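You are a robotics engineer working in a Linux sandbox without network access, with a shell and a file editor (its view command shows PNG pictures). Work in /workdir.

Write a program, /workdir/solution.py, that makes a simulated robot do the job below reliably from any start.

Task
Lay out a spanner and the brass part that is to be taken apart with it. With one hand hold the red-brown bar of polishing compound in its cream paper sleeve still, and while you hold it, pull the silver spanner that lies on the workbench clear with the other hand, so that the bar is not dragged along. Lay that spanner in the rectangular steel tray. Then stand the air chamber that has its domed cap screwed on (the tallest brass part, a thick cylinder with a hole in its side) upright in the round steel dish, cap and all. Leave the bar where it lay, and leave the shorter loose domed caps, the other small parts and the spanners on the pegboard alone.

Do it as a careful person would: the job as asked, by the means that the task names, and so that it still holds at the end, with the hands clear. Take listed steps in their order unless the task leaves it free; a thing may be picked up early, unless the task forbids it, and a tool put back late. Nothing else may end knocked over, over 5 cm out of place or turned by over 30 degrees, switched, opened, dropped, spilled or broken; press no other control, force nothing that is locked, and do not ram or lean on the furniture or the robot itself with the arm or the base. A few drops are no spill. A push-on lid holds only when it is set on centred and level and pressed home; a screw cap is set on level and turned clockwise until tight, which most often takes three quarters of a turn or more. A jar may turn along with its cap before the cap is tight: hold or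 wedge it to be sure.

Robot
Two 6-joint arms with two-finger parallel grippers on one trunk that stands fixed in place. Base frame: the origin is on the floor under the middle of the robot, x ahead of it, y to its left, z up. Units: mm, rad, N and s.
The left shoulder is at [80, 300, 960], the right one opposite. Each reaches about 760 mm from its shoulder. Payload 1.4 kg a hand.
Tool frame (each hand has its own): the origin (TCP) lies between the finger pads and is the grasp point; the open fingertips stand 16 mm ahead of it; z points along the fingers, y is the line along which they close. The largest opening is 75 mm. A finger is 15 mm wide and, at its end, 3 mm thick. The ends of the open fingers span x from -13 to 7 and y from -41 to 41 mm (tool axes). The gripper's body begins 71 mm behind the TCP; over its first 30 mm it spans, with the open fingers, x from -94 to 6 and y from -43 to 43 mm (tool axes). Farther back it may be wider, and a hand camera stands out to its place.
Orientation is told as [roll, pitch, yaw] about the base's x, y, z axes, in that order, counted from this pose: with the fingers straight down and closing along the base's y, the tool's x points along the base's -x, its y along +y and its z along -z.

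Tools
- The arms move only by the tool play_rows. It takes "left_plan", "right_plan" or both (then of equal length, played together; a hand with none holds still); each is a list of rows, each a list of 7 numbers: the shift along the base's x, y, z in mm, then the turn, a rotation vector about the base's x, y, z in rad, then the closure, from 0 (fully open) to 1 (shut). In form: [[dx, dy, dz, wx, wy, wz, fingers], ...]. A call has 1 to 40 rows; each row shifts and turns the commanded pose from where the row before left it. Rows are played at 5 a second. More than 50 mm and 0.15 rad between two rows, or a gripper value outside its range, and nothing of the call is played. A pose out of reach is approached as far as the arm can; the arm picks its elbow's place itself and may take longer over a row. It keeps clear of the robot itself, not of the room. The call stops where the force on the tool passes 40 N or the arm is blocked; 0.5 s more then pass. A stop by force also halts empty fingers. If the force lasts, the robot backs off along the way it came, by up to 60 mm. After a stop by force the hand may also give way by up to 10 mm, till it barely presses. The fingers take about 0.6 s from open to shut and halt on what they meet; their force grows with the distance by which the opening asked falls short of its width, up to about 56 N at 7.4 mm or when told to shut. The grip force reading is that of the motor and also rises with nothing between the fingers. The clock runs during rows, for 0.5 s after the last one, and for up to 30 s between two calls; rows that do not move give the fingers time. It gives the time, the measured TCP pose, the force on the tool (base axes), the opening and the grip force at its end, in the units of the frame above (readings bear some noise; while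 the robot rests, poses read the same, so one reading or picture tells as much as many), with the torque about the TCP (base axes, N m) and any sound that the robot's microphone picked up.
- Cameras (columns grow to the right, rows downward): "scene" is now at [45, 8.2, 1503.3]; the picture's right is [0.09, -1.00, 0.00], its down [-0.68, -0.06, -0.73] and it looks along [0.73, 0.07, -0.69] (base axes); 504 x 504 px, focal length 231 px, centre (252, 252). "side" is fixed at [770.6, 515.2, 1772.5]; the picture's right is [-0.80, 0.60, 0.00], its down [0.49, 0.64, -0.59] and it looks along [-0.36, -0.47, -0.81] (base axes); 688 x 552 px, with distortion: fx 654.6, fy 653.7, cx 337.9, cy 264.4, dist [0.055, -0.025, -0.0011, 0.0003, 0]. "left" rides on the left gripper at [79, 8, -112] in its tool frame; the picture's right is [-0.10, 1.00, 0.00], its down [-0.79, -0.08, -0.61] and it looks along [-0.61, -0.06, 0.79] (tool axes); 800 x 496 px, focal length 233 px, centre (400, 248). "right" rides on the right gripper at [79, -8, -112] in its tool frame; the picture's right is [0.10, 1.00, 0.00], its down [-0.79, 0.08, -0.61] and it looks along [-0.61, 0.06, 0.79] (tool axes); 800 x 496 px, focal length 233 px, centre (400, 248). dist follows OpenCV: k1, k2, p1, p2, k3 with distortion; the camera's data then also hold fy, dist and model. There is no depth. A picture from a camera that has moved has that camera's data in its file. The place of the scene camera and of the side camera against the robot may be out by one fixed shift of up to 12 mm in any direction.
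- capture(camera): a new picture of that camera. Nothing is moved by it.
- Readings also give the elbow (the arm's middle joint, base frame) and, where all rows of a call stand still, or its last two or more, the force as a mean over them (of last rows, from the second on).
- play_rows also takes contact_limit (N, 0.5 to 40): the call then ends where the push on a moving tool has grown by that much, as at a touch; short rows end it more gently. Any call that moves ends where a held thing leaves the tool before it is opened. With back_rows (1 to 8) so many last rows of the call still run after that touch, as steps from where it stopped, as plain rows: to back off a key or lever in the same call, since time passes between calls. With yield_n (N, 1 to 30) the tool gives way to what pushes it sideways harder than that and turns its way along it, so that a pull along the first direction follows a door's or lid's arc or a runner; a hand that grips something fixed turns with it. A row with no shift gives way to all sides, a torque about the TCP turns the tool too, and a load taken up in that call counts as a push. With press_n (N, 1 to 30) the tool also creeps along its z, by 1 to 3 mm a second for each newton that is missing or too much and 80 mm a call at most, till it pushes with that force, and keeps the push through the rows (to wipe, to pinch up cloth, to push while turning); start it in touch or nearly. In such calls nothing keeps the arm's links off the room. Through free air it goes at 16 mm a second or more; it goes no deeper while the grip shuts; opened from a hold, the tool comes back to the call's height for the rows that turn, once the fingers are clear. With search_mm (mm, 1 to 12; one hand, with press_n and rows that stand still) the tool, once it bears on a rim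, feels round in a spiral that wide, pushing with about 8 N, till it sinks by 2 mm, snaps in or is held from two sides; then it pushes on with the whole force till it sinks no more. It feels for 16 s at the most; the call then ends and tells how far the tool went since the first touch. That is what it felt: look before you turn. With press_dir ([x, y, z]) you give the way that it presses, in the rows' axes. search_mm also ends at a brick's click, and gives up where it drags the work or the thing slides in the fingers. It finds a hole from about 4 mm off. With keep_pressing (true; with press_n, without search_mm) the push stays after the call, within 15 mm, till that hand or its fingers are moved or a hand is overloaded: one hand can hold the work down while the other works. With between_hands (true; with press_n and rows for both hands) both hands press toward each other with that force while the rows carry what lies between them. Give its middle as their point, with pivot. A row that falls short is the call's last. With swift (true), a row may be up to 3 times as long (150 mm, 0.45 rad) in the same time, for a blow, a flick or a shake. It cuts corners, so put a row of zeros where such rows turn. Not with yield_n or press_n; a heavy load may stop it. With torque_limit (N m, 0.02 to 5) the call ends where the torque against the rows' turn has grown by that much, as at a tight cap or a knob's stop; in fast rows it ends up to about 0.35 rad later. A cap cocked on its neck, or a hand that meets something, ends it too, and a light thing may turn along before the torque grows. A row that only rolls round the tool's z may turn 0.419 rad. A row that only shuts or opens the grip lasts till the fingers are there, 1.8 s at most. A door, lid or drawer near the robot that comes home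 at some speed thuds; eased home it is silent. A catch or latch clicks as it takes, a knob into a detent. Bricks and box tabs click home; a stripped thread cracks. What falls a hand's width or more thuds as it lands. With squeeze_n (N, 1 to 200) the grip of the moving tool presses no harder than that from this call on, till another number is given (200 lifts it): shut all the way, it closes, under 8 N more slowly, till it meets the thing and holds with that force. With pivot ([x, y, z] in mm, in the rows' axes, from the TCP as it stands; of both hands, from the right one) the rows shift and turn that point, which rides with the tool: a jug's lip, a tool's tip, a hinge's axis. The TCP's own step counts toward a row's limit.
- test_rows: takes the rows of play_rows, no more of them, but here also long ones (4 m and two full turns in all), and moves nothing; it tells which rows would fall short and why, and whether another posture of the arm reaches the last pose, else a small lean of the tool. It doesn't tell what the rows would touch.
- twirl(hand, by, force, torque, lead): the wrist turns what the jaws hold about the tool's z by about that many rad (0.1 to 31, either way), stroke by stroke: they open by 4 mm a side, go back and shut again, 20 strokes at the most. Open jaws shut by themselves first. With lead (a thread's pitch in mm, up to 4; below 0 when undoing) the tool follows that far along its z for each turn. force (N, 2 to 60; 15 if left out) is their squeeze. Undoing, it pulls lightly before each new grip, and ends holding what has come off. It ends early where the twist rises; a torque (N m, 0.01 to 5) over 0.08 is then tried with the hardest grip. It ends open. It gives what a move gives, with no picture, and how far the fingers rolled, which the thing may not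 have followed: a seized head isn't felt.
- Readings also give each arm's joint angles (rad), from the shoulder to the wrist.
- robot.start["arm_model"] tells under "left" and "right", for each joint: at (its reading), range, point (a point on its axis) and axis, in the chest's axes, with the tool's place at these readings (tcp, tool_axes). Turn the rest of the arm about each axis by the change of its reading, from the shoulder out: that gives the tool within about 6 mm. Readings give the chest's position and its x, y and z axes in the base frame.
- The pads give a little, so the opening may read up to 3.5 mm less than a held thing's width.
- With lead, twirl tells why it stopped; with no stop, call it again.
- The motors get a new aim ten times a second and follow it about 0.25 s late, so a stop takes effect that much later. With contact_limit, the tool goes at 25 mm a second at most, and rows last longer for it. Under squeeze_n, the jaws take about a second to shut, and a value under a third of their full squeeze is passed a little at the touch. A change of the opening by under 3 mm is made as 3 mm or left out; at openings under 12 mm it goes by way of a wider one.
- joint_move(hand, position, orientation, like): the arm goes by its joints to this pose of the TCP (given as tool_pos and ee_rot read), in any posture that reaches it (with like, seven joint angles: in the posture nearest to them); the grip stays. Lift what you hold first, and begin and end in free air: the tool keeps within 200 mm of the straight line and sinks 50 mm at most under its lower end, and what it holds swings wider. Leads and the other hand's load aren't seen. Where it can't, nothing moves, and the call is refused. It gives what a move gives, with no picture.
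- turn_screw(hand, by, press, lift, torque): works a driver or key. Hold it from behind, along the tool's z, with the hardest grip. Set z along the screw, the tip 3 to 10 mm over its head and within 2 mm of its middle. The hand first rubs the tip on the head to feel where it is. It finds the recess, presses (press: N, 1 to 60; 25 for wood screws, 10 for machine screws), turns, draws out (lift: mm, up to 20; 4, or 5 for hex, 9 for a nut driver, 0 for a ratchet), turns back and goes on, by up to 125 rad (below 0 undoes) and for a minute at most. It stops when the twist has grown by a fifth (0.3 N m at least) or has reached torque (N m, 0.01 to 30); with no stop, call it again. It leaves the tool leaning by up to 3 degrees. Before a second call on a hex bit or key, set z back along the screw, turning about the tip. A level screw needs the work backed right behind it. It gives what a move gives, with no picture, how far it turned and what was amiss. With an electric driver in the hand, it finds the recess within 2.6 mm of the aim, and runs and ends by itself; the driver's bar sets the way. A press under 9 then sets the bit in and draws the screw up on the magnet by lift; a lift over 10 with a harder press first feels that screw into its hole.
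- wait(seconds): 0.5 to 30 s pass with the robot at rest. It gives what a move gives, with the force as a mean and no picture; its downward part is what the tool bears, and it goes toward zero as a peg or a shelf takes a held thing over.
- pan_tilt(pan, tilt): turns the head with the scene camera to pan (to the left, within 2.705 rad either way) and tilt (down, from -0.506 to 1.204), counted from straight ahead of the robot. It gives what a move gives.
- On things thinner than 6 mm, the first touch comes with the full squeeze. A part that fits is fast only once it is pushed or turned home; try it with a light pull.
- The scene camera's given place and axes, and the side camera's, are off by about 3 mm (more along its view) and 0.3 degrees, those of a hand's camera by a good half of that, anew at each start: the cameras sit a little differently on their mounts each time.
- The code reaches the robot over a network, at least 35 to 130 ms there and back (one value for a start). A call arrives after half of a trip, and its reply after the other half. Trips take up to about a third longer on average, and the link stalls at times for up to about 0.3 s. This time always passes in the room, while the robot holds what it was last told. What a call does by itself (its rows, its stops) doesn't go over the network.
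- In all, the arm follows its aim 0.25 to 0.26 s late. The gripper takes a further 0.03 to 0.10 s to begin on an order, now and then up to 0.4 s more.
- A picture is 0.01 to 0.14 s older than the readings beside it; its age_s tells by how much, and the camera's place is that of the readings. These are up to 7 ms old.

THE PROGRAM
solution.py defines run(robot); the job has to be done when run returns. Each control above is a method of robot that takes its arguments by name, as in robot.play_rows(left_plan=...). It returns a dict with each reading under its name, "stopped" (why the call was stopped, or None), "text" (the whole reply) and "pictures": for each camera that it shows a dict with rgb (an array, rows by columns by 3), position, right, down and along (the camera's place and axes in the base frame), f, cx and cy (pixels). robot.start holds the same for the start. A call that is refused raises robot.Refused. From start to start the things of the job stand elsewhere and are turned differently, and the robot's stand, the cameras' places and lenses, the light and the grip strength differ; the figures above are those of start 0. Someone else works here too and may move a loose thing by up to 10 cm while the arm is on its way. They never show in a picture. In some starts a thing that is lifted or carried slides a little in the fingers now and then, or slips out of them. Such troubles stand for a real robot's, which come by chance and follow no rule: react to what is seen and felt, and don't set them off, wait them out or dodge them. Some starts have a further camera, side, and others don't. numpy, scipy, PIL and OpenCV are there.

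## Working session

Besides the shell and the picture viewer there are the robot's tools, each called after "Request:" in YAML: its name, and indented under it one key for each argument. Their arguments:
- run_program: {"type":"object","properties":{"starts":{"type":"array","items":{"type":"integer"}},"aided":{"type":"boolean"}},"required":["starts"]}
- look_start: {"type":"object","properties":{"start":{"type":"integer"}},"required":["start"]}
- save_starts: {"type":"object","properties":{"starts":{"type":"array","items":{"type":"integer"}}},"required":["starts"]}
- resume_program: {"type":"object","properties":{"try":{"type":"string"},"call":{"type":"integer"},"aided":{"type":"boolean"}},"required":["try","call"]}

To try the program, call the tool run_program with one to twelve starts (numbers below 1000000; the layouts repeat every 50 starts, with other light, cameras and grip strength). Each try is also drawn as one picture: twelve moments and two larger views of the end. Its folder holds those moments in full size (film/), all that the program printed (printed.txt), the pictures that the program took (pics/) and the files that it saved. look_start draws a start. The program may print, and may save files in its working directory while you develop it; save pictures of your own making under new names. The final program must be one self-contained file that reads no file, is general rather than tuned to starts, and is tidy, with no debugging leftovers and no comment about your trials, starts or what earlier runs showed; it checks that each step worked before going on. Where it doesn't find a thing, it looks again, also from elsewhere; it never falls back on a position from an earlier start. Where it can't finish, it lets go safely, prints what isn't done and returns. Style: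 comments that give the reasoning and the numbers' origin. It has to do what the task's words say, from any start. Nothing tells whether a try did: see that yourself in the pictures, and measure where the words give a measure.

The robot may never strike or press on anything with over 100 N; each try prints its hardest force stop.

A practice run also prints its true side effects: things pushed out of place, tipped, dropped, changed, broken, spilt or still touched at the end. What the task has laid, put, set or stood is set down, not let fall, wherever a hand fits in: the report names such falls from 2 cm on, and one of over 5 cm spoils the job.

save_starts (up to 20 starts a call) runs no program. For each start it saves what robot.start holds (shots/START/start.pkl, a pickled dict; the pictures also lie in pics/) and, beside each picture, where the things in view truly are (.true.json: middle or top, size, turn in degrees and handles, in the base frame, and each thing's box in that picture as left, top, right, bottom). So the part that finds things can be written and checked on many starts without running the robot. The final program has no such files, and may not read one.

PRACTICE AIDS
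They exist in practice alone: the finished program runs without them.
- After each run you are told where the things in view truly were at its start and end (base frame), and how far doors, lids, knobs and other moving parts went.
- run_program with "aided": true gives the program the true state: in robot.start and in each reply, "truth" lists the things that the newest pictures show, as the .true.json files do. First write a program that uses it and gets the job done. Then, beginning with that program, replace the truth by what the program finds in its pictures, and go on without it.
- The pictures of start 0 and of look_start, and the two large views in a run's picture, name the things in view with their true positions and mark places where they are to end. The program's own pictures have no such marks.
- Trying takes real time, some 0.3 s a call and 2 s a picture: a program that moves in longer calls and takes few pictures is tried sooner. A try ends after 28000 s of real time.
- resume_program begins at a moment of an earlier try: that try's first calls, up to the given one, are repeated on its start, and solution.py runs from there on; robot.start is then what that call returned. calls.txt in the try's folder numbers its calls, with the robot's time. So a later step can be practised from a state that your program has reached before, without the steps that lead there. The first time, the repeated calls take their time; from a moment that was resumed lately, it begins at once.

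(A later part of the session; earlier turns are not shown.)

```bash
cd /workdir && cat src/c_shapes.py src/d_arm.py
```

```text
# ---------------------------------------------------------------- the things' shapes
# Sizes were measured in close-up pictures. Each thing's frame has its origin under its middle,
# on the surface that it rests on, and x along its length.

def line(start, end, spacing):
    count = max(2, int(np.linalg.norm(np.subtract(end, start)) / spacing) + 1)
    return np.linspace(start, end, count)


def arc(x, y, radius, start, end, z, spacing):
    count = max(3, int(np.radians(abs(end - start)) * radius / spacing) + 1)
    angle = np.radians(np.linspace(start, end, count))
    return np.column_stack([x + radius * np.cos(angle), y + radius * np.sin(angle), 0 * angle + z])


def rectangle(half_x, half_y, corner, z, spacing):
    """A rectangle with round corners, counter-clockwise."""
    bends = [arc(sx * (half_x - corner), sy * (half_y - corner), corner, a, a + 90, z, spacing)
             for sx, sy, a in ((1, 1, 0), (-1, 1, 90), (-1, -1, 180), (1, -1, 270))]
    sides = [line(bends[i - 1][-1], bends[i][0], spacing)[:-1] for i in range(4)]
    return np.concatenate([part for pair in zip(sides, bends) for part in pair])


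def lattice(xs, ys, zs):
    return np.column_stack(combinations(xs, ys, zs)).astype(float)


# Colours as ranges of (brightness, red over green, green over blue), in natural logs, less
# those of the bare bench nearby. They span what the head and hand cameras show of each.
GROUND = ((-0.6, -0.05, -0.2), (0.15, 0.05, 0.1))
CREAM = ((0.35, -0.08, -0.15), (1.4, 0.1, 0.15))
RED_BROWN = ((-0.6, 0.15, -0.1), (0.5, 0.8, 0.25))
STEEL = ((0.25, -0.15, -0.3), (1.6, 0.1, 0.03))
DULL_STEEL = ((-0.2, -0.15, -0.45), (1.4, 0.1, -0.03))
BRASS = ((-1.1, 0.08, 0.1), (0.0, 0.4, 0.55))
PALE_BRASS = ((0.1, 0.02, -0.08), (1.1, 0.2, 0.2))      # when it lies and mirrors the ceiling
COLOUR_SLACK = np.array([0.15, 0.05, 0.08])


class Shape:
    """What a thing looks like, and the room that it takes.

    edges    polylines that show in a picture
    feet     polylines at the foot of a wall, which show only to an eye on their right
    patches  pairs of points and the colour to be seen there
    solid    points that fill the thing, for keeping clear of it
    period   the turn about z after which it looks the same; 0 for a round thing
    """

    def __init__(self, edges, patches, solid, period, feet=()):
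        lines = list(edges) + list(feet)
        self.points = np.concatenate([(c[1:] + c[:-1]) / 2 for c in lines])
        self.tangents = unit(np.concatenate([np.diff(c, axis=0) for c in lines]))
        self.is_foot = np.arange(len(self.points)) >= sum(len(c) - 1 for c in edges)
        self.patches, self.solid, self.period = patches, solid, period
        self.middle = (solid.min(0) + solid.max(0)) / 2
        self.lengthwise = EX if period else UP
        self.relief = None

    def underside(self, T):
        """How high the thing's lowest point is above the bench."""
        return (T[..., 2, :3] @ self.solid.T).min(-1) + T[..., 2, 3] - BENCH

    def yaw_range(self, T):
        """A round thing that has fallen over is no longer the same all round."""
        return self.period or 2 * np.pi * (T[2, 2] < 0.9)

    def varied(self, T, steps):
        """Poses from rows of a shift in x and y and a turn about the thing's middle."""
        middles = moved(T @ pose(self.middle), steps * (1, 1, 0), steps * UP)
        if self.relief is not None:
            middles = self.settled(middles)
        return middles @ pose(-self.middle)

    def dropped_on(self, relief):
        """The same shape, whose varied poses come to rest on a bench map of heights."""
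        shape = copy(self)
        shape.relief = relief
        return shape

    def settled(self, middles):
        """One picture barely tells height from distance, so the height is reckoned instead: the
        thing sinks and tips lengthwise until its middle is as low as the relief allows. Only what
        is under its centre line and short of its very ends can bear it; it would slide off else."""
        axis = axes(middles) @ self.lengthwise
        heading = unit(axis * (1, 1, 0)) * (axis[:, 2:] < 0.99)
        hinge = np.cross(heading, UP)
        level = moved(middles, 0, -hinge * np.arcsin(np.clip(axis[:, 2:], -1, 1)))
        body = (self.solid - self.middle) @ axes(level[0]).T
        length, depth = 0.96 * (body @ heading[0]).max(), -body[:, 2].min()
        along = np.linspace(-length, length, int(length / 1.5) + 1)
        keel = place(middles)[:, None] + along[:, None] * heading[:, None]
        profile = BENCH + sample(self.relief, BenchMap.cell_of(keel))
        leans = np.arange(-40, 41) * 0.02
        heights = np.array([(profile - along * np.tan(lean) + depth / np.cos(lean))[
            :, abs(along - depth * np.sin(lean)) <= max(length * np.cos(lean), depth)].max(1)
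            for lean in leans])
        return moved(level, np.outer(heights.min(0) - place(level)[:, 2], UP),
                     hinge * leans[heights.argmin(0), None])

    def facing(self, poses, eye):
        """The poses in which the edges and patches are drawn for this eye."""
        return poses

    def contour(self, poses, eye, every):
        """Points on the edges at these poses, their directions, and which of them show."""
        turned = np.swapaxes(axes(poses), -1, -2)
        points, tangents = apply(poses, self.points[::every]), self.tangents[::every] @ turned
        outward = np.cross(self.tangents[::every], UP) @ turned
        return points, tangents, ~self.is_foot[::every] | (dot(outward, eye - points) > 0)


class TurnedShape(Shape):
    """A domed part turned about its z. It is drawn for an eye on its -x side and follows the
    eye round; the dome's outline also tips to stay square to the line of sight."""

    def __init__(self, edges, patches, solid, dome_height, dome_radius):
        self.dome_centre = dome_height * UP
        dome = arc(0, 0, dome_radius, -90, 90, 0, 1.2)[:, ::-1] + self.dome_centre
        super().__init__(edges + [dome], patches, solid, 0)
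        self.on_dome = np.arange(len(self.points)) > len(self.points) - len(dome)

    def facing(self, poses, eye):
        axis = poses[:, :3, 2]
        side = unit(np.cross(axis, place(poses) - eye))
        return pose(place(poses), np.stack([np.cross(side, axis), side, axis], 2))

    def contour(self, poses, eye, every):
        poses = self.facing(poses, eye)
        points, tangents, shown = super().contour(poses, eye, every)
        centre = apply(poses, self.dome_centre[None])
        sight, side = unit(centre[:, 0] - eye), poses[:, :3, 1]
        tipped = np.stack([sight, side, np.cross(sight, side)], 1)
        dome = self.on_dome[::every]
        points[:, dome] = centre + (self.points[::every][dome] - self.dome_centre) @ tipped
        tangents[:, dome] = self.tangents[::every][dome] @ tipped
        return points, tangents, shown


def spanner_shape():
    # 174 long: a ring of 21 x 9 at -x, a shaft 12.5 wide whose middle is 3.8 above the bench,
    # and a head of 30 x 6.5 whose 13 jaw is set at 15 degrees.
    x = np.arange(-66, 62, 2.5)
    half_width = np.interp(x, (-66, -45, 25, 48, 61), (6.4, 5.9, 6.4, 7.1, 9))
    shaft = [np.column_stack([x, s * half_width, 0 * x + 3.8]) for s in (1, -1)]
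    ring = [arc(-76.5, 0, 10.5, 0, 360, 8, 2), arc(-76.5, 0, 7.2, 0, 360, 9, 2)]
    ring_feet = [arc(-76.5, 0, 10.5, 45, 315, 0.3, 2), arc(-76.5, 0, 7.2, 360, 0, 0.3, 2)]
    head = pose((74.5, 0, 0), about(UP, np.radians(15)))
    jaws = [apply(head, line(start, (-1.9, s * 6.6, 6.5), 2))
            for s in (1, -1) for start in ((-5.3, 0, 6.5), (12, s * 6.6, 6.5))]
    cheeks, cheek_feet = [[apply(head, arc(0, 0, 15, *span, z, 2))
                           for span in ((33, 135), (-135, -33))] for z in (5.5, 0.3)]
    edges = shaft + ring + jaws + cheeks
    along = np.linspace(-55, 55, 8)
    patches = [(lattice(along, [0], [5]), STEEL), (lattice(along, [-19, 19], [2]), GROUND)]
    feet = ring_feet + cheek_feet
    return Shape(edges, patches, np.concatenate(edges + feet)[::2], 2 * np.pi, feet)


def bar_shape():
    # 120 x 36 x 26; the sleeve ends 36 short of the +x end.
    return Shape([rectangle(60, 18, 1.5, 25.5, 3), line((24, -18, 26), (24, 18, 26), 3)],
                 [(lattice([-52, -30, -8, 15], [-11, 0, 11], [26]), CREAM),
                  (lattice([33, 50], [-9, 0, 9], [26]), RED_BROWN)],
                 lattice(np.linspace(-60, 60, 21), np.linspace(-18, 18, 7), [2, 10, 18, 26]),
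                 2 * np.pi, feet=[rectangle(60, 18, 1.5, 0.5, 6)])


def tray_shape():
    # 170 x 115 x 22 over the rim, with a floor of 156 x 101.
    return Shape([rectangle(84.5, 57, 13, 21.5, 4)],
                 [(lattice([-50, -17, 17, 50], [-25, 0, 25], [12]), STEEL)],
                 np.concatenate([rectangle(84, 56.5, 13, z, 4) for z in (2, 12, 22)]), np.pi,
                 feet=[rectangle(78, 50.5, 6, 4.5, 4)[::-1]])


def dish_shape():
    # 150 across and 42 high, with a floor 125 across.
    return Shape([arc(0, 0, 74.5, 0, 360, 41.5, 4)],
                 [(lattice([-35, 0, 35], [-35, 0, 35], [42]), DULL_STEEL),
                  (arc(0, 0, 95, 0, 360, 30, 40), GROUND)],
                 np.concatenate([arc(0, 0, 74, 0, 360, z, 4) for z in (2, 16, 29, 42)]), 0,
                 feet=[arc(0, 0, 62.5, 360, 0, 14, 4)])


def chamber_shape(colour):
    # A body of 30 x 42 with a flange at its foot, and on it a cap 25 across with a knurled band;
    # 87 high in all.
    flanks = [line((0, s * r, z0), (0, s * r, z1), 2.5) for s in (1, -1)
              for r, z0, z1 in ((14.6, 2, 42), (12.5, 42, 74))]
    bands = [arc(0, 0, r, 100, 260, z, 3)
             for r, z in ((15, 0.5), (15, 3.5), (14.2, 42), (13.8, 49.5), (13.8, 52.5))]
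    solid = np.concatenate([arc(0, 0, 15 if z < 80 else 7, 0, 360, z, 6)
                            for z in np.linspace(0, 87, 12)])
    patches = [(lattice([0], [-6, 6], [0, 12, 24, 36]), colour),
               (lattice([0], [-5, 5], [48, 58, 68]), colour),
               (lattice([0], [-26, 26], [0, 15, 30, 45]), GROUND)]
    return TurnedShape(flanks + bands, patches, solid, 74.5, 13)


SHAPES = {"bar": bar_shape(), "tray": tray_shape(), "dish": dish_shape(),
          "spanner": spanner_shape(), "chamber": chamber_shape(BRASS)}
FALLEN = chamber_shape(PALE_BRASS)


def shape_at(name, T):
    return FALLEN if name == "chamber" and T[2, 2] < 0.9 else SHAPES[name]


# ---------------------------------------------------------------- finding things

# edges   how well the picture's edges fit the pose       score   the same times the colours' fit
Sighting = namedtuple("Sighting", "pose edges score")


def likeness(shape, views, poses, slack):
    """How well the views' edges follow the shape's at each pose: 0 by chance, near 1 at best.

    Edges count up to about slack mm away. What no view shows counts as chance.
    """
    every = max(1, int(slack))
    total, shown, full = np.zeros(len(poses)), np.zeros(len(poses)), np.ones(len(poses))
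    for view in views:
        eye = place(view.camera)
        distance = np.linalg.norm(place(poses).mean(0) - eye)
        field = view.edges(0.4 * slack * view.focal / distance)
        for first in range(0, len(poses), 4000):
            part = slice(first, first + 4000)
            points, tangents, facing = shape.contour(poses[part], eye, every)
            uv = view.project(points)
            du, dv = np.moveaxis(view.project(points + tangents) - uv, -1, 0)
            found = sample(field, uv)
            agree = (found[..., 0] * (dv * dv - du * du) - found[..., 1] * 2 * du * dv)
            total[part] += dot(agree / (du * du + dv * dv + 1e-9), facing)
            shown[part] += dot(found[..., 2], facing)
            full[part] = facing.sum(1)
    return total / np.maximum(shown, 0.6 * full * len(views))


def patch_fit(view, poses, points, colours):
    """How many of the points show a colour in the given range, and how many are in view."""
    uv = view.project(apply(poses, points))
    ground = sample(view.ground, BenchMap.cell_of(place(poses)))
    colour = sample(view.colour, uv) - ground[:, None]
    excess = (colour - np.clip(colour, *colours)) / COLOUR_SLACK
    free = sample(view.free, uv)
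    return dot(np.exp(-np.minimum(dot(excess, excess), 20)), free), free.sum(1)


def colour_fit(shape, views, poses):
    """From 0 to 1: how well the shape's patches have their colours at each pose."""
    # A thing that is off the bench is in the tray or the dish, and has no bare bench beside it.
    on_bench = shape.underside(poses) < 2
    fit, count = 1.0, 0
    for patch in shape.patches:
        right, shown = np.sum([patch_fit(view, shape.facing(poses, place(view.camera)), *patch)
                               for view in views], 0)
        counts = on_bench | (patch[1] is not GROUND)
        fit, count = fit * (right / (shown + 1e-3)) ** counts, count + counts
    return fit ** (1 / count)


def newness(shape, views, poses):
    """From 0 to 1: how far the picture has changed at each pose. Where it hasn't, a dropped thing
    can't have come to lie, however much a rim or a row of brass parts may look like it."""
    points, share = apply(poses, shape.solid[::len(shape.solid) // 25]), np.ones(len(poses))
    for view in views:
        if view.changed is not None and shape.relief is not None:
            share *= sample(view.changed, view.project(points)).mean(1)
    # Against the tray's steel, only some 60 % of the spanner make a change.
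    return np.minimum(share / (0.6 if shape.patches[0][1] is STEEL else 1), 1) ** 2


def climb(merit, best, moves, slacks):
    """Pattern search for the row of numbers with the highest merit(rows, slack)."""
    pattern = np.transpose(combinations(*[(0, -1, 1)] * len(moves))) @ moves
    for slack in slacks:
        for _ in range(8):
            tries = best + pattern * slack * 0.7
            choice = merit(tries, slack).argmax()
            best = tries[choice]
            if choice == 0:
                break
    return best


def polish(shape, views, start, doubt=0.0):
    """The pose near start at which the edges fit best, less that doubt for each mm away."""
    def merit(steps, slack):
        return (likeness(shape, views, shape.varied(start, steps), slack)
                - doubt * np.linalg.norm(steps[:, :2], axis=1))

    # A turn of 1/60 rad moves a thing's outline by about 1 mm.
    moves = [EX, EY, UP / 60] if shape.yaw_range(start) else [EX, EY]
    best = shape.varied(start, climb(merit, np.zeros(3), moves, (4, 2, 1, 0.5, 0.25))[None])
    edges = likeness(shape, views, best, 0.25)[0]
    return Sighting(best[0], edges, edges * colour_fit(shape, views, best)[0])


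def search(shape, views, about_there, reach):
    """Sightings of a thing that rests as in about_there, within reach of that in x and y.

    The first view proposes poses, by colours and then by edges; all views together judge them.
    """
    step, view = 5.0, views[0]
    x, y = combinations(*[np.arange(-r, r + 1, step) for r in reach])
    shifts = np.column_stack([x, y, 0 * x])
    # Where bare bench shows at the thing's middle, no turn of it needs trying.
    core = shape.middle + lattice([-3, 3], [-3, 3], [0])
    poses = shape.varied(about_there, shifts)
    bare, shown = patch_fit(view, poses, core, GROUND)
    shifts = shifts[(bare < 0.9 * shown) | (np.hypot(x, y) < 2 * step)]
    # Turns of 0.13 rad move the ends of the longest things by no more than a step.
    yaws = np.arange(0, max(shape.yaw_range(about_there), 0.1), 0.13)
    poses = np.concatenate([shape.varied(about_there, shifts + yaw * UP) for yaw in yaws])
    tint = np.concatenate([colour_fit(shape, [view], part) * newness(shape, views, part)
                           for part in in_parts(poses, 5000)])
    shortlist = np.argsort(-tint)[:max(10000, np.sum(tint > 0.6))]
    poses = poses[shortlist]
    scores = likeness(shape, [view], poses, step) * tint[shortlist]
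    middles = place(poses @ pose(shape.middle))
    # Either end may be the one in front: the ends differ only in small details.
    ends = np.outer([0, np.pi] if yaws[-1] > np.pi else [0], UP)
    found = []
    for _ in range(5):
        best = scores.argmax()
        scores[np.linalg.norm(middles - middles[best], axis=1) < 15] = -1
        found += [polish(shape, views, start) for start in shape.varied(poses[best], ends)]
    return [s._replace(score=s.score * newness(shape, views, s.pose[None])[0]) for s in found]
# ---------------------------------------------------------------- the arms

DOWN = np.diag([-1.0, 1.0, -1.0])   # the tool's axes with the fingers straight down
WIDEST = 75.0                       # the fingers' opening


def leaning(yaw, pitch, tilt=0):
    """Tool axes, from degrees: the fingers point down, are pitched toward the heading yaw, and
    the line along which they close is tilted out of level."""
    angles = np.stack(np.broadcast_arrays(yaw, tilt, -np.asarray(pitch)), -1)
    return Rotation.from_euler("ZXY", angles, degrees=True).as_matrix() @ DOWN


def beads(start, end, count, radius):
    """A row of spheres as (x, y, z, radius)."""
    centres = np.moveaxis(np.linspace(start, end, count), 0, -2)
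    return np.concatenate([centres, np.full(centres.shape[:-1] + (1,), radius)], -1)


def swollen(points, radius):
    return np.column_stack([points, np.full(len(points), radius)])


def carried(T, spheres):
    centres = apply(T, spheres[:, :3])
    return np.concatenate([centres, np.broadcast_to(spheres[:, 3:], centres.shape[:-1] + (1,))], -1)


def hand_parts(opening):
    """The two fingers, the gripper's body and the camera as spheres in the tool frame.

    A finger is a triangular plate that widens from x = -13..7 at its tip to -94..7 at its root.
    """
    rows = ((13, -10, 2, 3), (3, -19, 3, 4), (-8, -28, 3, 5), (-20, -39, 3, 6),
            (-33, -62, 4, 9), (-48, -81, 4, 13))
    fingers = [np.concatenate([beads((back, s * (opening / 2 + r), z),
                                     (7 - r, s * (opening / 2 + r), z), count, r)
                               for z, back, count, r in rows]) for s in (1, -1)]
    body = [beads((-76, y, -78), (-12, y, -78), 3, 21) for y in (-28, 0, 28)]
    motor = beads((-44, 0, -105), (-44, 0, -170), 3, 34)
    bracket = beads((5, 0, -113), (60, 0, -113), 4, 11)
    camera = beads((88, -7, -113), (88, 7, -113), 2, 19)
    return fingers + [np.concatenate(body + [motor]), np.concatenate([bracket, camera])]


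class Arm:
    """One arm: its geometry, how far its readings are off, and its plain moves."""

    # Lengths and joint ranges as in robot.start["arm_model"]. The angles are counted as turn of
    # the shoulder, lean of the upper arm, elbow, and the wrist's pitch, swing and roll.
    UPPER, FORE, CRANK, WRIST = 264.0, np.hypot(245, 60), np.arctan2(60, 245), 74.0
    WRIST_TO_TCP = np.array([44.0, 0, 166.2])
    # The elbow keeps a bend of 0.25 rad, which leaves 4 mm of reach to make up for its sag.
    LOWEST = np.array([-2.5, -1.536, CRANK + 0.25, -1.536, -1.536, -2.059])
    HIGHEST = np.array([2.5, 2.059, 3.054, 1.536, 1.536, 2.059])

    def __init__(self, robot, hand):
        self.robot, self.hand, self.side = robot, hand, HANDS[hand]
        self.base = np.array([60, 300 * self.side, 960.0])
        self.shift, self.spin = np.zeros((2, 3))    # from the pose as read to the true one
        self.closure = 0.0
        self.load = None        # the name of what is carried
        self.first_seat = None  # its pose in the tool frame when it was gripped
        self.seat = None        # the same as last seen
        self.note(robot.start)

    def note(self, reply):
        lean = Rotation.from_euler("xyz", reply[self.hand + "_ee_rot"]).as_matrix()
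        self.read = pose(reply[self.hand + "_tool_pos"], lean @ DOWN)
        self.opening = reply[self.hand + "_opening"]

    def heading(self, tcp):
        offset = place(tcp) - self.base
        return about(UP, np.arctan2(offset[..., 1], offset[..., 0]))

    def corrected(self, tcp, sign=1):
        """The true pose for one as read, or with sign -1 the other way round. The error in
        angle stays much the same when it is turned along with the shoulder."""
        return moved(tcp, sign * self.shift, self.heading(tcp) @ (sign * self.spin))

    @property
    def tcp(self):
        return self.corrected(self.read)

    def is_truly_at(self, tcp):
        self.shift, spin = np.split(step_to(self.read, tcp), 2)
        self.spin = spin @ self.heading(self.read)

    def joints(self, tcp):
        """The joint angles for true poses. Out of reach, the elbow comes out straight."""
        read = self.corrected(tcp, -1)
        x, z = read[..., :3, 0], read[..., :3, 2]
        wrist = place(read) - axes(read) @ self.WRIST_TO_TCP - self.base
        yaw = np.arctan2(wrist[..., 1], wrist[..., 0])
        ahead = about(UP, yaw)[..., 0]
        swing = np.arcsin(np.clip(dot(z, np.cross(UP, ahead)), -1, 1))
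        pitch = np.arctan2(dot(z, ahead), z[..., 2]) % (2 * np.pi)
        out = dot(wrist, ahead) - 20 - self.WRIST * np.sin(pitch)
        high = wrist[..., 2] - self.WRIST * np.cos(pitch)
        bend = np.arccos(np.clip((out ** 2 + high ** 2 - self.UPPER ** 2 - self.FORE ** 2)
                                 / (2 * self.UPPER * self.FORE), -1, 1))
        lean = np.arctan2(out, high) - np.arctan2(self.FORE * np.sin(bend),
                                                  self.UPPER + self.FORE * np.cos(bend))
        unrolled = np.cos(pitch)[..., None] * ahead - np.sin(pitch)[..., None] * UP
        roll = np.arctan2(dot(np.cross(unrolled, x), z), dot(unrolled, x))
        elbow = bend + self.CRANK
        return np.stack([yaw, lean, elbow, pitch - lean - elbow, swing, roll], -1)

    def leeway(self, joints):
        """How far the nearest joint is from its limit."""
        return np.minimum(joints - self.LOWEST, self.HIGHEST - joints).min(-1)

    def posture(self, joints):
        """The true tool poses at these joint angles, and the links as rows of spheres."""
        yaw, lean, elbow, bow, swing, roll = np.moveaxis(joints, -1, 0)
        ahead, pitch = about(UP, yaw)[..., 0], lean + elbow + bow

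        def ray(angle):
            return np.sin(angle)[..., None] * ahead + np.cos(angle)[..., None] * UP

        at_shoulder = self.base + 20 * ahead
        at_elbow = at_shoulder + self.UPPER * ray(lean)
        at_bow = at_elbow + self.FORE * ray(lean + elbow - self.CRANK)
        at_wrist = at_bow + self.WRIST * ray(pitch)
        z = np.cos(swing)[..., None] * ray(pitch) + np.sin(swing)[..., None] * np.cross(UP, ahead)
        unrolled = ray(pitch + np.pi / 2)
        x = np.cos(roll)[..., None] * unrolled + np.sin(roll)[..., None] * np.cross(z, unrolled)
        tool = np.stack([x, np.cross(z, x), z], -1)
        # The links' radii include 8 mm for their places being known less well than the hand's.
        links = [beads(at_shoulder, at_elbow, 5, 48), beads(at_elbow, at_bow, 6, 45),
                 beads(at_wrist, at_wrist - 45 * unrolled, 2, 40)]
        return self.corrected(pose(at_wrist + tool @ self.WRIST_TO_TCP, tool)), links

    def spheres(self, joints, opening):
        tcp, links = self.posture(joints)
        return np.concatenate([carried(tcp, np.concatenate(hand_parts(opening)))] + links, -2)

    def play(self, steps, closures=None, **options):
        """Play rows of six numbers, with the present closure unless others are given."""
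        closures = [self.closure] * len(steps) if closures is None else closures
        rows = np.column_stack([steps, closures]).tolist()
        for first in range(0, len(rows), 40):
            reply = self.robot.play_rows(**{self.hand + "_plan": rows[first:first + 40]}, **options)
            self.note(reply)
            if self.load and self.opening < GRIPS[self.load].widths[0] - 1:
                name, self.load = self.load, None
                raise Setback(f"the {name} has slipped out")
            if reply["stopped"]:
                raise Setback(reply["stopped"])
            if "would meet the other arm" in reply["text"]:
                raise Crowded("the arms are in each other's way")

    def follow(self, path, pace, pause=0):
        """Follow true poses at up to pace mm a row. The rows start from the pose as read, so the
        lead that the command has over the soft joints is kept."""
        path = np.concatenate([self.read[None], self.corrected(path, -1)])
        shift, spin = apart(path[:-1], path[1:])
        progress = np.r_[0, np.cumsum(np.maximum(shift / pace, spin / min(0.13, pace / 200)))]
        path = path[np.searchsorted(progress, np.linspace(0, progress[-1], int(progress[-1]) + 2))]
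        self.play(np.pad(step_to(path[:-1], path[1:]), ((0, pause), (0, 0))))

    def line_to(self, goal, pace=15):
        """A straight move, and a row's rest in which the joints creep to their place."""
        self.follow(between(self.tcp, goal, np.linspace(0, 1, 200)), pace, pause=1)

    def distance(self, goal, way):
        return dot(place(self.tcp) - place(goal), way)

    def withdraw(self, way, distance):
        """Move that far, or as far as the other arm allows. Friction swallows up to 30 mm when
        the arm turns back, so the rest is asked for again."""
        start = self.tcp
        with suppress(Crowded):
            for _ in range(5):
                if self.distance(start, way) < distance - 6:
                    self.line_to(moved(start, distance * way), 12)

    def align(self, goal, way, tolerance):
        """Bring the hand onto the line that leads from the goal along way."""
        for _ in range(6):
            aim = moved(goal, self.distance(goal, way) * way)
            shift, spin = apart(self.tcp, aim)
            if shift < tolerance and spin < tolerance / 80:
                break
            self.line_to(between(self.tcp, aim, 0.8))

    def descend(self, goal, way, until):
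        """Come down the line that leads from the goal along way, until that far before the goal
        or until something bears the hand. Returns the distance left.

        The force reading jumps with the joints' friction, so a touch is told by the hand falling
        behind its command instead; the arm gives by about 1 mm for 0.4 N. Friction swallows up
        to 30 mm at the outset, and after that up to half of a step.
        """
        left, behind, under_way = self.distance(goal, way), 0, False
        while left > until + 1.5 and behind < (30 if not under_way else 7 if left < 6 else 13):
            step, before = min(np.clip(left / 2, 5, 20), left - until), self.tcp
            # Steering a hand that is held up would only wind up its joints.
            start = before if under_way and behind > 3 else moved(goal, left * way)
            self.line_to(moved(start, -step * way), 10)
            lag = step + 2 * self.distance(before, UP) / way[2]
            left, behind = self.distance(goal, way), max(behind + lag, 0) * (under_way or lag > 0)
            under_way |= lag <= 0
        return left

    def set_fingers(self, opening, squeeze=200):
        """The fingers go by 6 mm a row, so that they nudge a thing into line and don't knock it."""
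        count = int(abs(opening - self.opening) / 6) + 1
        openings = np.r_[np.linspace(self.opening, opening, count + 1)[1:], [opening] * 3]
        closures = np.clip(1 - openings / WIDEST, 0, 1)
        self.closure = closures[-1]
        self.play(np.zeros((len(closures), 6)), closures, squeeze_n=squeeze)
```

```bash
cd /workdir && cat src/e_plan.py; cat dev/x_3.py; cat dev/build.sh
```

```text
# ---------------------------------------------------------------- choosing grips and paths

# poses    tool poses in the thing's frame        held     the same once the fingers have shut
# costs    how awkward each of them is            pinch    where the pads bear, in the tool frame
# widths   that the opening may read on it        opening  of the fingers on their way in
# squeeze  in N                                   stand_off, lift   the free way before and after
Grips = namedtuple("Grips", "poses held costs pinch widths opening squeeze stand_off lift")
TIPS, PADS = np.array([-3, 0, 12.0]), np.array([-4, 0, 0.0])


def across(offset, yaw, pitch, tilt, middle, opening):
    """Grips on a long thing whose middle is at that height, at offsets along it."""
    tool = leaning(yaw, pitch, tilt)
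    poses = pose(np.outer(offset, EX) + middle * UP - tool @ TIPS, tool)
    # Each is slid in the fingers' plane until the lowest corner of a fingertip is on the bench.
    lowest = apply(poses, lattice((-13, 7), (-opening / 2, opening / 2), [16]))[..., 2].min(1)
    rise = UP - tool[:, 2:, 1] * tool[:, :, 1]
    return moved(poses, -rise * (lowest / rise[:, 2])[:, None])


def bar_grips():
    # At a tilt of 24 degrees the upper fingertip still reaches 8 mm down the bar's side, and the
    # opening spans 43 instead of 36.
    offset, yaw, pitch, tilt = combinations(np.linspace(-48, 48, 5), (0, 180),
                                            np.arange(-30, 51, 10), np.linspace(-24, 24, 9))
    poses = across(offset, yaw, pitch, tilt, 13, 62)
    costs = (offset / 70) ** 2 + (tilt / 12) ** 2 + ((pitch - 15) / 50) ** 2
    return Grips(poses, poses, costs, TIPS, (31, 47), 62, 14, 65, 0)


def spanner_grips():
    # The fingertips go down to the bench, as the shaft is only 5 thick. Where the wrist can't
    # stand quite square to the spanner, the shutting fingers swivel it into line. They ride up on
    # it ever more easily as that angle grows, hence its steep cost. Beyond a pitch of 40 degrees
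    # the camera looks too flatly along the spanner to tell well how it sits.
    offset, yaw, pitch, tilt, swivel = combinations(
        np.linspace(-56, 49, 8), (0, 180), np.arange(-24, 49, 8), (-6, 0, 6), np.arange(-32, 33, 8))
    costs = ((offset / 30) ** 2 + (tilt / 4) ** 2 + (swivel / 8) ** 2
             + ((pitch - 10) / 40) ** 2 + 2 * (pitch > 40))
    return Grips(across(offset, yaw + swivel, pitch, tilt, 4, 20),
                 across(offset, yaw, pitch, tilt, 4, 20), costs, TIPS, (8, 18), 48, 40, 55, 45)


def chamber_grips():
    # The body is taken rather than the cap, and deep rather than with the fingertips; shallow
    # grips and steep pitches are there for a chamber that has fallen over.
    height, depth, yaw, pitch = combinations((30, 62), (0, 6, 12), np.arange(0, 360, 15),
                                             np.arange(-140, 141, 10))
    tool = leaning(yaw, pitch)
    poses = pose(np.outer(height, UP) - tool @ PADS - tool[:, :, 2] * depth[:, None], tool)
    costs = 2 * (height > 42) + (depth / 7) ** 2 + np.minimum(((pitch - 35) / 30) ** 2, 3)
    return Grips(poses, poses, costs, PADS, (22, 34), 60, 25, 90, 55)


def rake_strokes():
    """Far out, no wrist stands square to a spanner that lies crosswise. The shut fingers then go
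    down beside it, 40 mm from its middle, and rake that end round.

    Returns their poses as grips, each one's stroke, and where that leaves the spanner.
    """
    end, side, yaw, pitch, tilt = combinations((1, -1), (1, -1), np.arange(0, 360, 15),
                                               np.arange(0, 49, 12), np.arange(-30, 31, 10))
    tool = pose(axes=leaning(yaw, pitch, tilt))
    corners = apply(tool, lattice((-13, 7), (-3, 3), [16]))
    lowest = corners[np.arange(len(tool)), corners[..., 2].argmin(1)]
    poses = moved(tool, np.outer(40 * end, EX) + np.outer(23 * side, EY) - lowest)
    costs = 3 + (tilt / 40) ** 2 + ((pitch - 25) / 40) ** 2
    # The spanner bears on its two ends and so turns on the other one, 115 mm away; the stroke of
    # 70 mm spends 13 on coming up to it.
    pivots = np.outer(-75 * end, EX)
    outcomes = pose(pivots, about(UP, -np.arctan(57 / 115) * end * side)) @ pose(-pivots)
    return Grips(poses, poses, costs, TIPS, (0, 0), 0, 0, 55, 0), np.outer(-70 * side, EY), outcomes


GRIPS = {"bar": bar_grips(), "spanner": spanner_grips(), "chamber": chamber_grips()}
GRIPS["rake"], STROKES, RAKED = rake_strokes()
KINDS = {"spanner": ("spanner", "rake"), "chamber": ("chamber",)}     # of grips on each thing
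HOMES = {"spanner": "tray", "chamber": "dish"}
FLOORS = {"tray": 4.0, "dish": 14.0}    # above the bench
# Where they come to rest, in the frame of their home. The spanner is longer than the tray and
# fits only along a diagonal.
RESTS = {"spanner": pose(FLOORS["tray"] * UP, about(UP, np.radians([30, -30, 150, -150]))),
         "chamber": pose(FLOORS["dish"] * UP, about(UP, np.radians(np.arange(0, 360, 15))))}
# How they may rest on the bench: the chamber also on its side, once it has fallen over.
WAYS_UP = {"chamber": [pose(), pose((-43, 0, 14.5), about(EY, np.pi / 2))]}
RELAY = 6.0     # the cost of setting a thing down on the way to take it anew
NOTHING = np.zeros((0, 3))


def way_out(tcp):
    """The direction in the fingers' plane that is midway between upward and back along them."""
    y, z = tcp[..., :3, 1], tcp[..., :3, 2]
    return unit(UP - y[..., 2:] * y - z)


def backed_off(tcp, distance):
    return moved(tcp, distance * way_out(tcp))


def specks(name, poses):
    """The named thing at these poses, as spheres of no size."""
    return carried(poses, swollen(SHAPES[name].solid[::4], 0))


def gap_to_points(spheres, tree, horizon=90):
    return (tree.query(spheres[..., :3], distance_upper_bound=horizon)[0] - spheres[..., 3]).min(-1)


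def gap_to_spheres(spheres, others):
    flat = spheres.reshape(-1, 4)
    gaps = [(cdist(part[:, :3], others[:, :3]) - others[:, 3]).min(1) - part[:, 3]
            for part in in_parts(flat, 10000)]
    return np.concatenate(gaps).reshape(spheres.shape[:-1]).min(-1)


def gap_to_floor(spheres, floor):
    """The fingertips, which are the smallest spheres, may touch it; the rest must keep off."""
    height = spheres[..., 2] - spheres[..., 3] - floor
    return np.where((spheres[..., 3] < 5) & (height > -4), np.inf, height).min(-1)


def tightness(gap):
    """The cost of passing something by that many mm."""
    return np.where(gap > 2, 4 * np.maximum(1 - gap / 20, 0) ** 2, np.inf)


class Room:
    """Where everything is, and what the arms can do there."""

    def __init__(self, arms):
        self.arms = arms
        self.things = {}
        self.clutter = cKDTree(NOTHING)
        self.front_edge = None  # the x at which the bench begins
        self.berth = 25         # the robot stops its arms when they are up to this far apart
        self.narrowing = 0      # taken off the fingers' openings where there is no room for them
        self.tried = []         # tool poses that have been gone for; a second try takes another

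    def other(self, arm):
        return next(a for a in self.arms if a is not arm)

    def opening(self, name):
        """A fallen chamber, unlike a standing one, may be brushed, and has the floor close by."""
        fallen = name in self.things and shape_at(name, self.things[name]) is FALLEN
        return max(GRIPS[name].opening - self.narrowing - 12 * fallen, GRIPS[name].widths[1] + 4)

    def solid(self, name):
        in_hand = [arm.tcp @ arm.seat for arm in self.arms if arm.load == name]
        return apply(in_hand[0] if in_hand else self.things[name], SHAPES[name].solid)

    def relief(self, without):
        """A bench map of the heights on which a thing could lie."""
        heights = np.zeros((BenchMap.ROWS, BenchMap.COLUMNS), np.float32)
        for name in set(self.things) - {without}:
            top = self.solid(name)[:, 2].max() - BENCH
            BenchMap.paint(heights, self.solid(name), FLOORS.get(name, top), 2, border=top)
        return heights

    def gaps(self, spheres, without=None):
        """How far sets of spheres stay from the known things and from the clutter, whose
        outline is drawn some 8 mm too wide."""
        points = [self.solid(name) for name in self.things if name != without]
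        return (gap_to_points(spheres, cKDTree(np.concatenate(points + [NOTHING]))),
                gap_to_points(spheres, self.clutter) + 8)

    def gap_to_arm(self, spheres, arm):
        return gap_to_spheres(spheres, arm.spheres(arm.joints(arm.tcp), arm.opening)) - self.berth

    def strain(self, arm, name, tcps, alone=False, roughly=False):
        """The cost of having the open hand at each pose round the named thing, of coming there
        and of lifting from there; infinite where that can't be done.

        Alone, the other arm is left out; roughly, it only matters that the joints reach the pose
        and that the fingers point below the level.
        """
        grips = GRIPS[name]
        joints = arm.joints(np.stack([tcps, backed_off(tcps, grips.stand_off),
                                      moved(tcps, grips.lift * UP)]))
        leeway = arm.leeway(joints).min(0)
        able = (leeway > 0.02) & (tcps[..., 2, 2] < -0.25)
        costs = np.where(able, 3 * np.maximum(1 - leeway / 0.3, 0) ** 2, np.inf)
        if roughly or not able.any():
            return costs
        for tried in self.tried:
            # 40 mm or 0.3 rad away, most of this cost is gone.
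            costs += 1.5 * np.exp(-(((tcps - tried) / (0.4, 0.4, 0.4, 40)) ** 2).sum((-1, -2)))
        opening = self.opening(name)
        spheres = arm.spheres(joints[:, able], opening)
        gap, to_clutter = self.gaps(spheres, name)
        # Nothing else, such as a rim, may come between the fingertips.
        between_tips = beads(TIPS - opening / 2 * EY, TIPS + opening / 2 * EY, 9, 4)
        gap = np.minimum(gap, self.gaps(carried(tcps[able], between_tips), name)[0])
        if not alone:
            gap = np.minimum(gap, self.gap_to_arm(spheres, self.other(arm)))
        floor = BENCH + sample(self.relief(name), BenchMap.cell_of(spheres))
        gap = np.minimum(gap, gap_to_floor(spheres, floor))
        # Clutter may be lower than it seems, so it makes a pose dear but doesn't rule it out.
        costs[able] += tightness(gap.min(0)) + 2 * np.maximum(1 - to_clutter.min(0) / 15, 0) ** 2
        return costs

    def least_strain(self, arm, name, tcps, extra):
        """The least sum of strain and extra cost in each row of poses, for the arm alone. To save
        time, only the six that seem best at a glance are looked into."""
        extra = np.broadcast_to(extra, tcps.shape[:2])
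        glance = self.strain(arm, name, tcps, roughly=True) + extra
        best = np.arange(len(tcps))[:, None], np.argsort(glance, 1)[:, :6]
        return (self.strain(arm, name, tcps[best], alone=True) + extra[best]).min(1, initial=np.inf)

    def taking(self, arm, name, alone=False):
        """The cost of each grip on the thing as it lies now."""
        grips = GRIPS[name]
        tcps = self.things[name] @ grips.poses
        costs = grips.costs + self.strain(arm, name, tcps, alone)
        swivelled = np.isfinite(costs) & (grips.poses != grips.held).any((1, 2))
        if swivelled.any():
            after = tcps[swivelled] @ np.linalg.inv(grips.held[swivelled])
            costs[swivelled] += tightness(np.minimum(*self.gaps(specks(name, after), name)) - 5)
        return costs

    def rests(self, name):
        return self.things[HOMES[name]] @ RESTS[name]

    def homing(self, arm, name, held):
        """The cost of putting the thing home with each of these grips."""
        kinds, kind = np.unique(held, axis=0, return_inverse=True)
        return self.strain(arm, name, self.rests(name)[:, None] @ kinds, alone=True).min(0)[kind]

    def waysides(self, name):
        """Free spots on the bench where the thing may be set down to be taken anew, and the cost
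        of bringing it home from each."""
        grips = GRIPS[name]
        x, y, yaw = combinations(self.front_edge + np.arange(50, 251, 40), np.arange(-360, 361, 45),
                                 np.arange(12))
        grid = pose(np.column_stack([x, y, 0 * x + BENCH]), about(UP, yaw * np.pi / 6))
        homings = {arm: grips.costs + self.homing(arm, name, grips.held) for arm in self.arms}
        found = []
        for way_up in WAYS_UP.get(name, [pose()]):
            points = specks(name, grid @ way_up)
            spots = grid[(np.minimum(*self.gaps(points, name)) > 25)
                         & (np.percentile(points[..., 0], 15, axis=1) > self.front_edge)] @ way_up
            hand = carried(way_up @ grips.poses, np.concatenate(hand_parts(self.opening(name))))
            # If nothing else helps, the thing is brought nearer, where more grips are within reach.
            onward = 5 * RELAY + (place(spots)[:, 0] - self.front_edge) / 20
            for arm, homing in homings.items():
                best = np.argsort(homing + tightness(gap_to_floor(hand, 0)))[:100]
                tcps = spots[:, None] @ grips.poses[best]
                again = self.least_strain(arm, name, tcps, homing[best])
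                onward = np.minimum(onward, RELAY + again)
            found.append((spots, onward))
        return [np.concatenate(part) for part in zip(*found)]

    def sweep(self, kind):
        """The tool's poses on the spanner for each grip of that kind; a stroke has two ends."""
        shifts = (0, STROKES) if kind == "rake" else (0,)
        return self.things["spanner"] @ [moved(GRIPS[kind].poses, shift) for shift in shifts]

    def raking(self, arm, alone):
        """The cost of each stroke, and of bringing the spanner home from where that leaves it."""
        costs = GRIPS["rake"].costs + self.strain(arm, "rake", self.sweep("rake"), alone).sum(0)
        if SHAPES["spanner"].underside(self.things["spanner"]) > 2:
            return costs + np.inf
        for outcome in np.unique(RAKED[np.isfinite(costs)], axis=0):
            later = copy(self)
            later.things = {**self.things, "spanner": self.things["spanner"] @ outcome}
            points = specks("spanner", later.things["spanner"])
            gap = min(*self.gaps(points, "spanner"), points[:, 0].min() - self.front_edge)
            onward = tightness(gap - 10) + later.bringing(arm, "spanner", alone).min()
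            costs[(RAKED == outcome).all((1, 2))] += onward
        return costs

    def bringing(self, arm, name, alone=False):
        """The cost of each grip for taking the thing home, if need be by way of a wayside."""
        if name == "rake":
            return self.raking(arm, alone)
        held = GRIPS[name].held
        taking = self.taking(arm, name, alone)
        able = np.flatnonzero(np.isfinite(taking))
        costs = np.full(len(held), np.inf)
        if len(able):
            costs[able] = taking[able] + self.homing(arm, name, held[able])
        if costs.min() > taking.min() + RELAY:
            spots, onward = self.waysides(name)
            for best in in_parts(able[np.argsort(taking[able])[:200]], 40):
                aside = self.least_strain(arm, name, spots @ held[best, None], onward)
                costs[best] = np.minimum(costs[best], taking[best] + aside)
        return costs

    def choose(self, name, arms, holder):
        """The arm, the kind of grip and the grip that suit the thing best. An arm that is holding
        the bar gives that up only if it does far better."""
        least, best = np.inf, None
        for kind, arm in product(KINDS[name], arms):
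            if GRIPS[kind].costs.min() < least:
                costs = self.bringing(arm, kind, arm is holder) + 3 * (arm is holder)
                if costs.min() < least:
                    least, best = costs.min(), (arm, kind, costs.argmin())
        if best is None:
            raise NoRoom(f"there is no grip that would bring the {name} to the {HOMES[name]}")
        return best

    def share_out(self):
        """Which arm is to hold the bar, and how, so that the other can get at the spanner."""
        def room_taken(arm, kind, tcps):
            return arm.spheres(arm.joints(tcps), self.opening(kind))

        least, best = np.inf, None
        for kind, holder in product(KINDS["spanner"], self.arms):
            if GRIPS[kind].costs.min() > least:
                break
            puller = self.other(holder)
            holds = self.taking(holder, "bar", alone=True)
            pulls = self.bringing(puller, kind, alone=True)
            able = np.flatnonzero(np.isfinite(pulls))
            tcps = self.sweep(kind)[:, able]
            pulling = room_taken(puller, kind, np.r_[tcps, backed_off(tcps, GRIPS[kind].stand_off)])
            for hold in np.argsort(holds):
                hopeful = holds[hold] + pulls[able] < least
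                if not hopeful.any():
                    break
                holding = room_taken(holder, "bar", self.things["bar"] @ GRIPS["bar"].poses[hold])
                gap = gap_to_spheres(pulling[:, hopeful], holding).min(0)
                costs = holds[hold] + pulls[able][hopeful] + tightness(gap - self.berth - 4)
                if costs.min() < least:
                    least, best = costs.min(), (holder, hold)
        if best is None:
            raise NoRoom("the bar and the spanner can't be reached together")
        return best

    def release_pose(self, arm):
        """The tool's pose in the frame of its load's resting place. Fingertips that stand out
        under the load meet the floor first, and it then drops by those few mm."""
        grip = np.linalg.inv(arm.seat)
        half = self.opening(arm.load) / 2 + 3
        lowest = apply(grip, lattice((-13, 7), (-half, half), [16]))[:, 2].min()
        return moved(grip, max(-lowest - 3, 0) * UP)

    def pull_goal(self, arm):
        """Where to draw the held spanner to, level over the bench: away from the bar, rather
        toward the tray, and as far as there is room for, 120 mm at most."""
        heading, length = combinations(np.arange(16) * np.pi / 8, (0, 30, 60, 90, 120))
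        pulls = about(UP, heading)[..., 0] * length[:, None]
        paths = moved(arm.tcp, np.linspace(0, 1, 13)[:, None, None] * pulls)
        joints = arm.joints(np.concatenate([paths, moved(paths[-1:], GRIPS["spanner"].lift * UP)]))
        # At the outset things or a joint's limit may be close; they only must not get closer.
        gaps, leeway = self.clearance(arm, joints), arm.leeway(joints)
        free = ((gaps >= np.minimum(gaps[0] - 1, 20)).all((0, 2))
                & (leeway >= np.minimum(leeway[0], 0.1)).all(0))
        ends = specks("spanner", paths[-1] @ arm.seat)
        from_bar = gap_to_points(ends, cKDTree(self.solid("bar")), np.inf)
        from_tray = np.linalg.norm(place(paths[-1]) - place(self.things["tray"]), axis=1)
        return paths[-1, np.argmax(np.where(free, from_bar + length / 2 - from_tray / 2, -np.inf))]

    def clearance(self, arm, joints):
        """How far the arm and its load stay from each kind of hindrance, along the last axis."""
        spheres, gaps = arm.spheres(joints, arm.opening), []
        if arm.load:
            load = specks(arm.load, arm.posture(joints)[0] @ arm.seat)
            spheres = np.concatenate([spheres, load], -2)
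            # A load that slips out must land on the bench, with 30 mm to bounce in.
            gaps.append(load[..., 0].mean(-1) - self.front_edge - 30)
        gaps += [*self.gaps(spheres, arm.load), self.gap_to_arm(spheres, self.other(arm))]
        return np.stack(gaps + [(spheres[..., 2] - spheres[..., 3]).min(-1) - BENCH], -1)

    @staticmethod
    def detours(arm, ends, spread, random):
        """Pairs of postures to go by, drawn at random, mostly higher and nearer than the ends."""
        swerve = random.normal((0, -1, 0.3, 0.5, 0, 0), 0.7, (60 if spread else 2, 2, 6))
        shares = random.uniform(0 if spread else 0.3, 0.35, swerve.shape[:2] + (1,))
        direct = ends + shares * (ends[::-1] - ends)
        ways = direct + spread * swerve
        if arm.load:
            # Every other pair is brought onto the straight line, and keeps mainly its sidestep.
            tips, tcps = place(arm.posture(ends)[0]), arm.posture(ways)[0]
            sidestep = (place(tcps) - place(arm.posture(direct)[0])) * (1, 1, 0.2)
            level = pose(tips + shares * (tips[::-1] - tips) + sidestep, axes(tcps))
            ways[::2] = arm.joints(level[::2])
        return np.clip(ways, np.minimum(arm.LOWEST + 0.03, ends.min(0)),
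                       np.maximum(arm.HIGHEST - 0.03, ends.max(0)))

    def path(self, arm, goal):
        """True poses from the hand to the goal, in three straight lines in joint space. A load is
        kept low, so that it doesn't fall far if it slips."""
        ends, tips = arm.joints(np.array([arm.tcp, goal])), place(np.array([arm.tcp, goal]))
        # The hand strays from its path by up to 20 mm, or by 12 at the slower pace with a load.
        wanted = 22 if arm.load else 30
        at_ends = np.minimum(self.clearance(arm, ends), wanted) - 2
        random = np.random.default_rng(0)
        best, least = None, np.inf
        for spread in (0, 0.05, 0.1, 0.2, 0.3, 0.45, 0.6):
            for first, second in self.detours(arm, ends, spread, random):
                corners = np.array([ends[0], first, second, ends[1]])
                # 0.03 rad at a joint moves the hand by 20 mm at most.
                progress = np.r_[0, np.cumsum(abs(np.diff(corners, axis=0)).max(1) + 1e-6)]
                if 100 * progress[-1] > least:
                    continue
                along = interp1d(progress, corners, axis=0)
                joints = along(np.linspace(0, progress[-1], int(progress[-1] / 0.03) + 2))
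                track, gaps = place(arm.posture(joints)[0]), self.clearance(arm, joints)
                # What is tight at an end may stay so nearby.
                asked = (at_ends + 0.15 * cdist(track, tips)[..., None]).min(1)
                flaws = 8 * max((np.minimum(asked, wanted) - gaps).max(), 0)
                flaws += 2 * max(track[:, 2].max() - tips[:, 2].max(), 0) * bool(arm.load)
                cost = 100 * progress[-1] + flaws
                if cost < least and (gaps > np.minimum(at_ends.min(0) - 2, 6)).all():
                    best, least = along(np.linspace(0, progress[-1], 600)), cost
                    good_enough = flaws < 16
            if best is not None and good_enough:
                break
        if best is None:
            raise NoRoom(f"no way is free for the {arm.hand} hand")
        return arm.posture(best)[0]

# experiment: each thing is believed to be 50-100 mm from where it is, once, when the arm sets out for it
_RNG = np.random.default_rng(); _SHIFTED = set(); _REAL = {}
def _shift(job, name):
    if name in _SHIFTED or name in ("tray", "dish", "chamber") or _RNG.uniform() < 1.3: _SHIFTED.add(name); return
    _SHIFTED.add(name); T = job.things[name]
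    for _ in range(200):
        a = _RNG.uniform(0, 2*np.pi); d = _RNG.uniform(45, 100)
        N = moved(T, (d*np.cos(a), d*np.sin(a), 0), _RNG.uniform(-.4, .4)*UP*(SHAPES[name].period > 0))
        s = specks(name, N)
        if min(job.room.gaps(s, name)) > 25 and s[:, 0].min() > job.room.front_edge and N[0, 3] < max(T[0, 3], 560):
            job.things[name] = N; dbg('!! BELIEF', name, place(N)-place(T)); return
_hb = Job.hold_bar
def _hb2(job): _shift(job, 'bar'); _hb(job)
Job.hold_bar = _hb2
_fe = Job.fetch
def _fe2(job, name): _shift(job, name); return _fe(job, name)
Job.fetch = _fe2
_pu = Job.put
def _pu2(job, arm): _shift(job, HOMES[arm.load]); _pu(job, arm)
Job.put = _pu2
DROP_WHAT, DROP_COUNT, DROP_SHARE = 'spanner', 1, (0.45, 1.0)
_RNG = np.random.default_rng(); _DROPS = [0]; _ARMED = [False]
_play0 = Arm.play
def _play1(arm, steps, closures=None, **o):
    if _ARMED[0] and arm.load == DROP_WHAT and closures is None and len(steps) >= 3:
        _ARMED[0] = False; _DROPS[0] += 1
        k = max(int(_RNG.uniform(*DROP_SHARE)*len(steps)), 1); steps = np.pad(steps, ((0, 3), (0, 0)))[:k+2]
        dbg('  DROP at row', k); load, arm.load = arm.load, None
        _play0(arm, steps, [1]*k+[1-(arm.opening+14)/75]*2); arm.load = load
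        return _play0(arm, np.zeros((5, 6)), [1]*5)
    _play0(arm, steps, closures, **o)
Arm.play = _play1
_put0 = Job.put
def _put1(job, arm):
    _ARMED[0] = arm.load == DROP_WHAT and _DROPS[0] < DROP_COUNT; _put0(job, arm)
Job.put = _put1
TRIES = 9
_bh = Job.bring_home
def _bh2(job, name):
    if name == 'spanner': _bh(job, name)
Job.bring_home = _bh2
#!/bin/bash
# build.sh [final]
cd /workdir
cat src/*.py > solution.py
if [ "$1" != final ]; then
  echo "DEV_WRAP = [n for n in 'survey travel take hold_bar release_bar put pull_clear recover find leave'.split() if hasattr(Job, n)]" >> solution.py
  cat dev/tail.py >> solution.py
  [ -n "$1" ] && cat "$1" >> solution.py
fi
python -m py_compile solution.py && echo built $(wc -l < solution.py) lines
```

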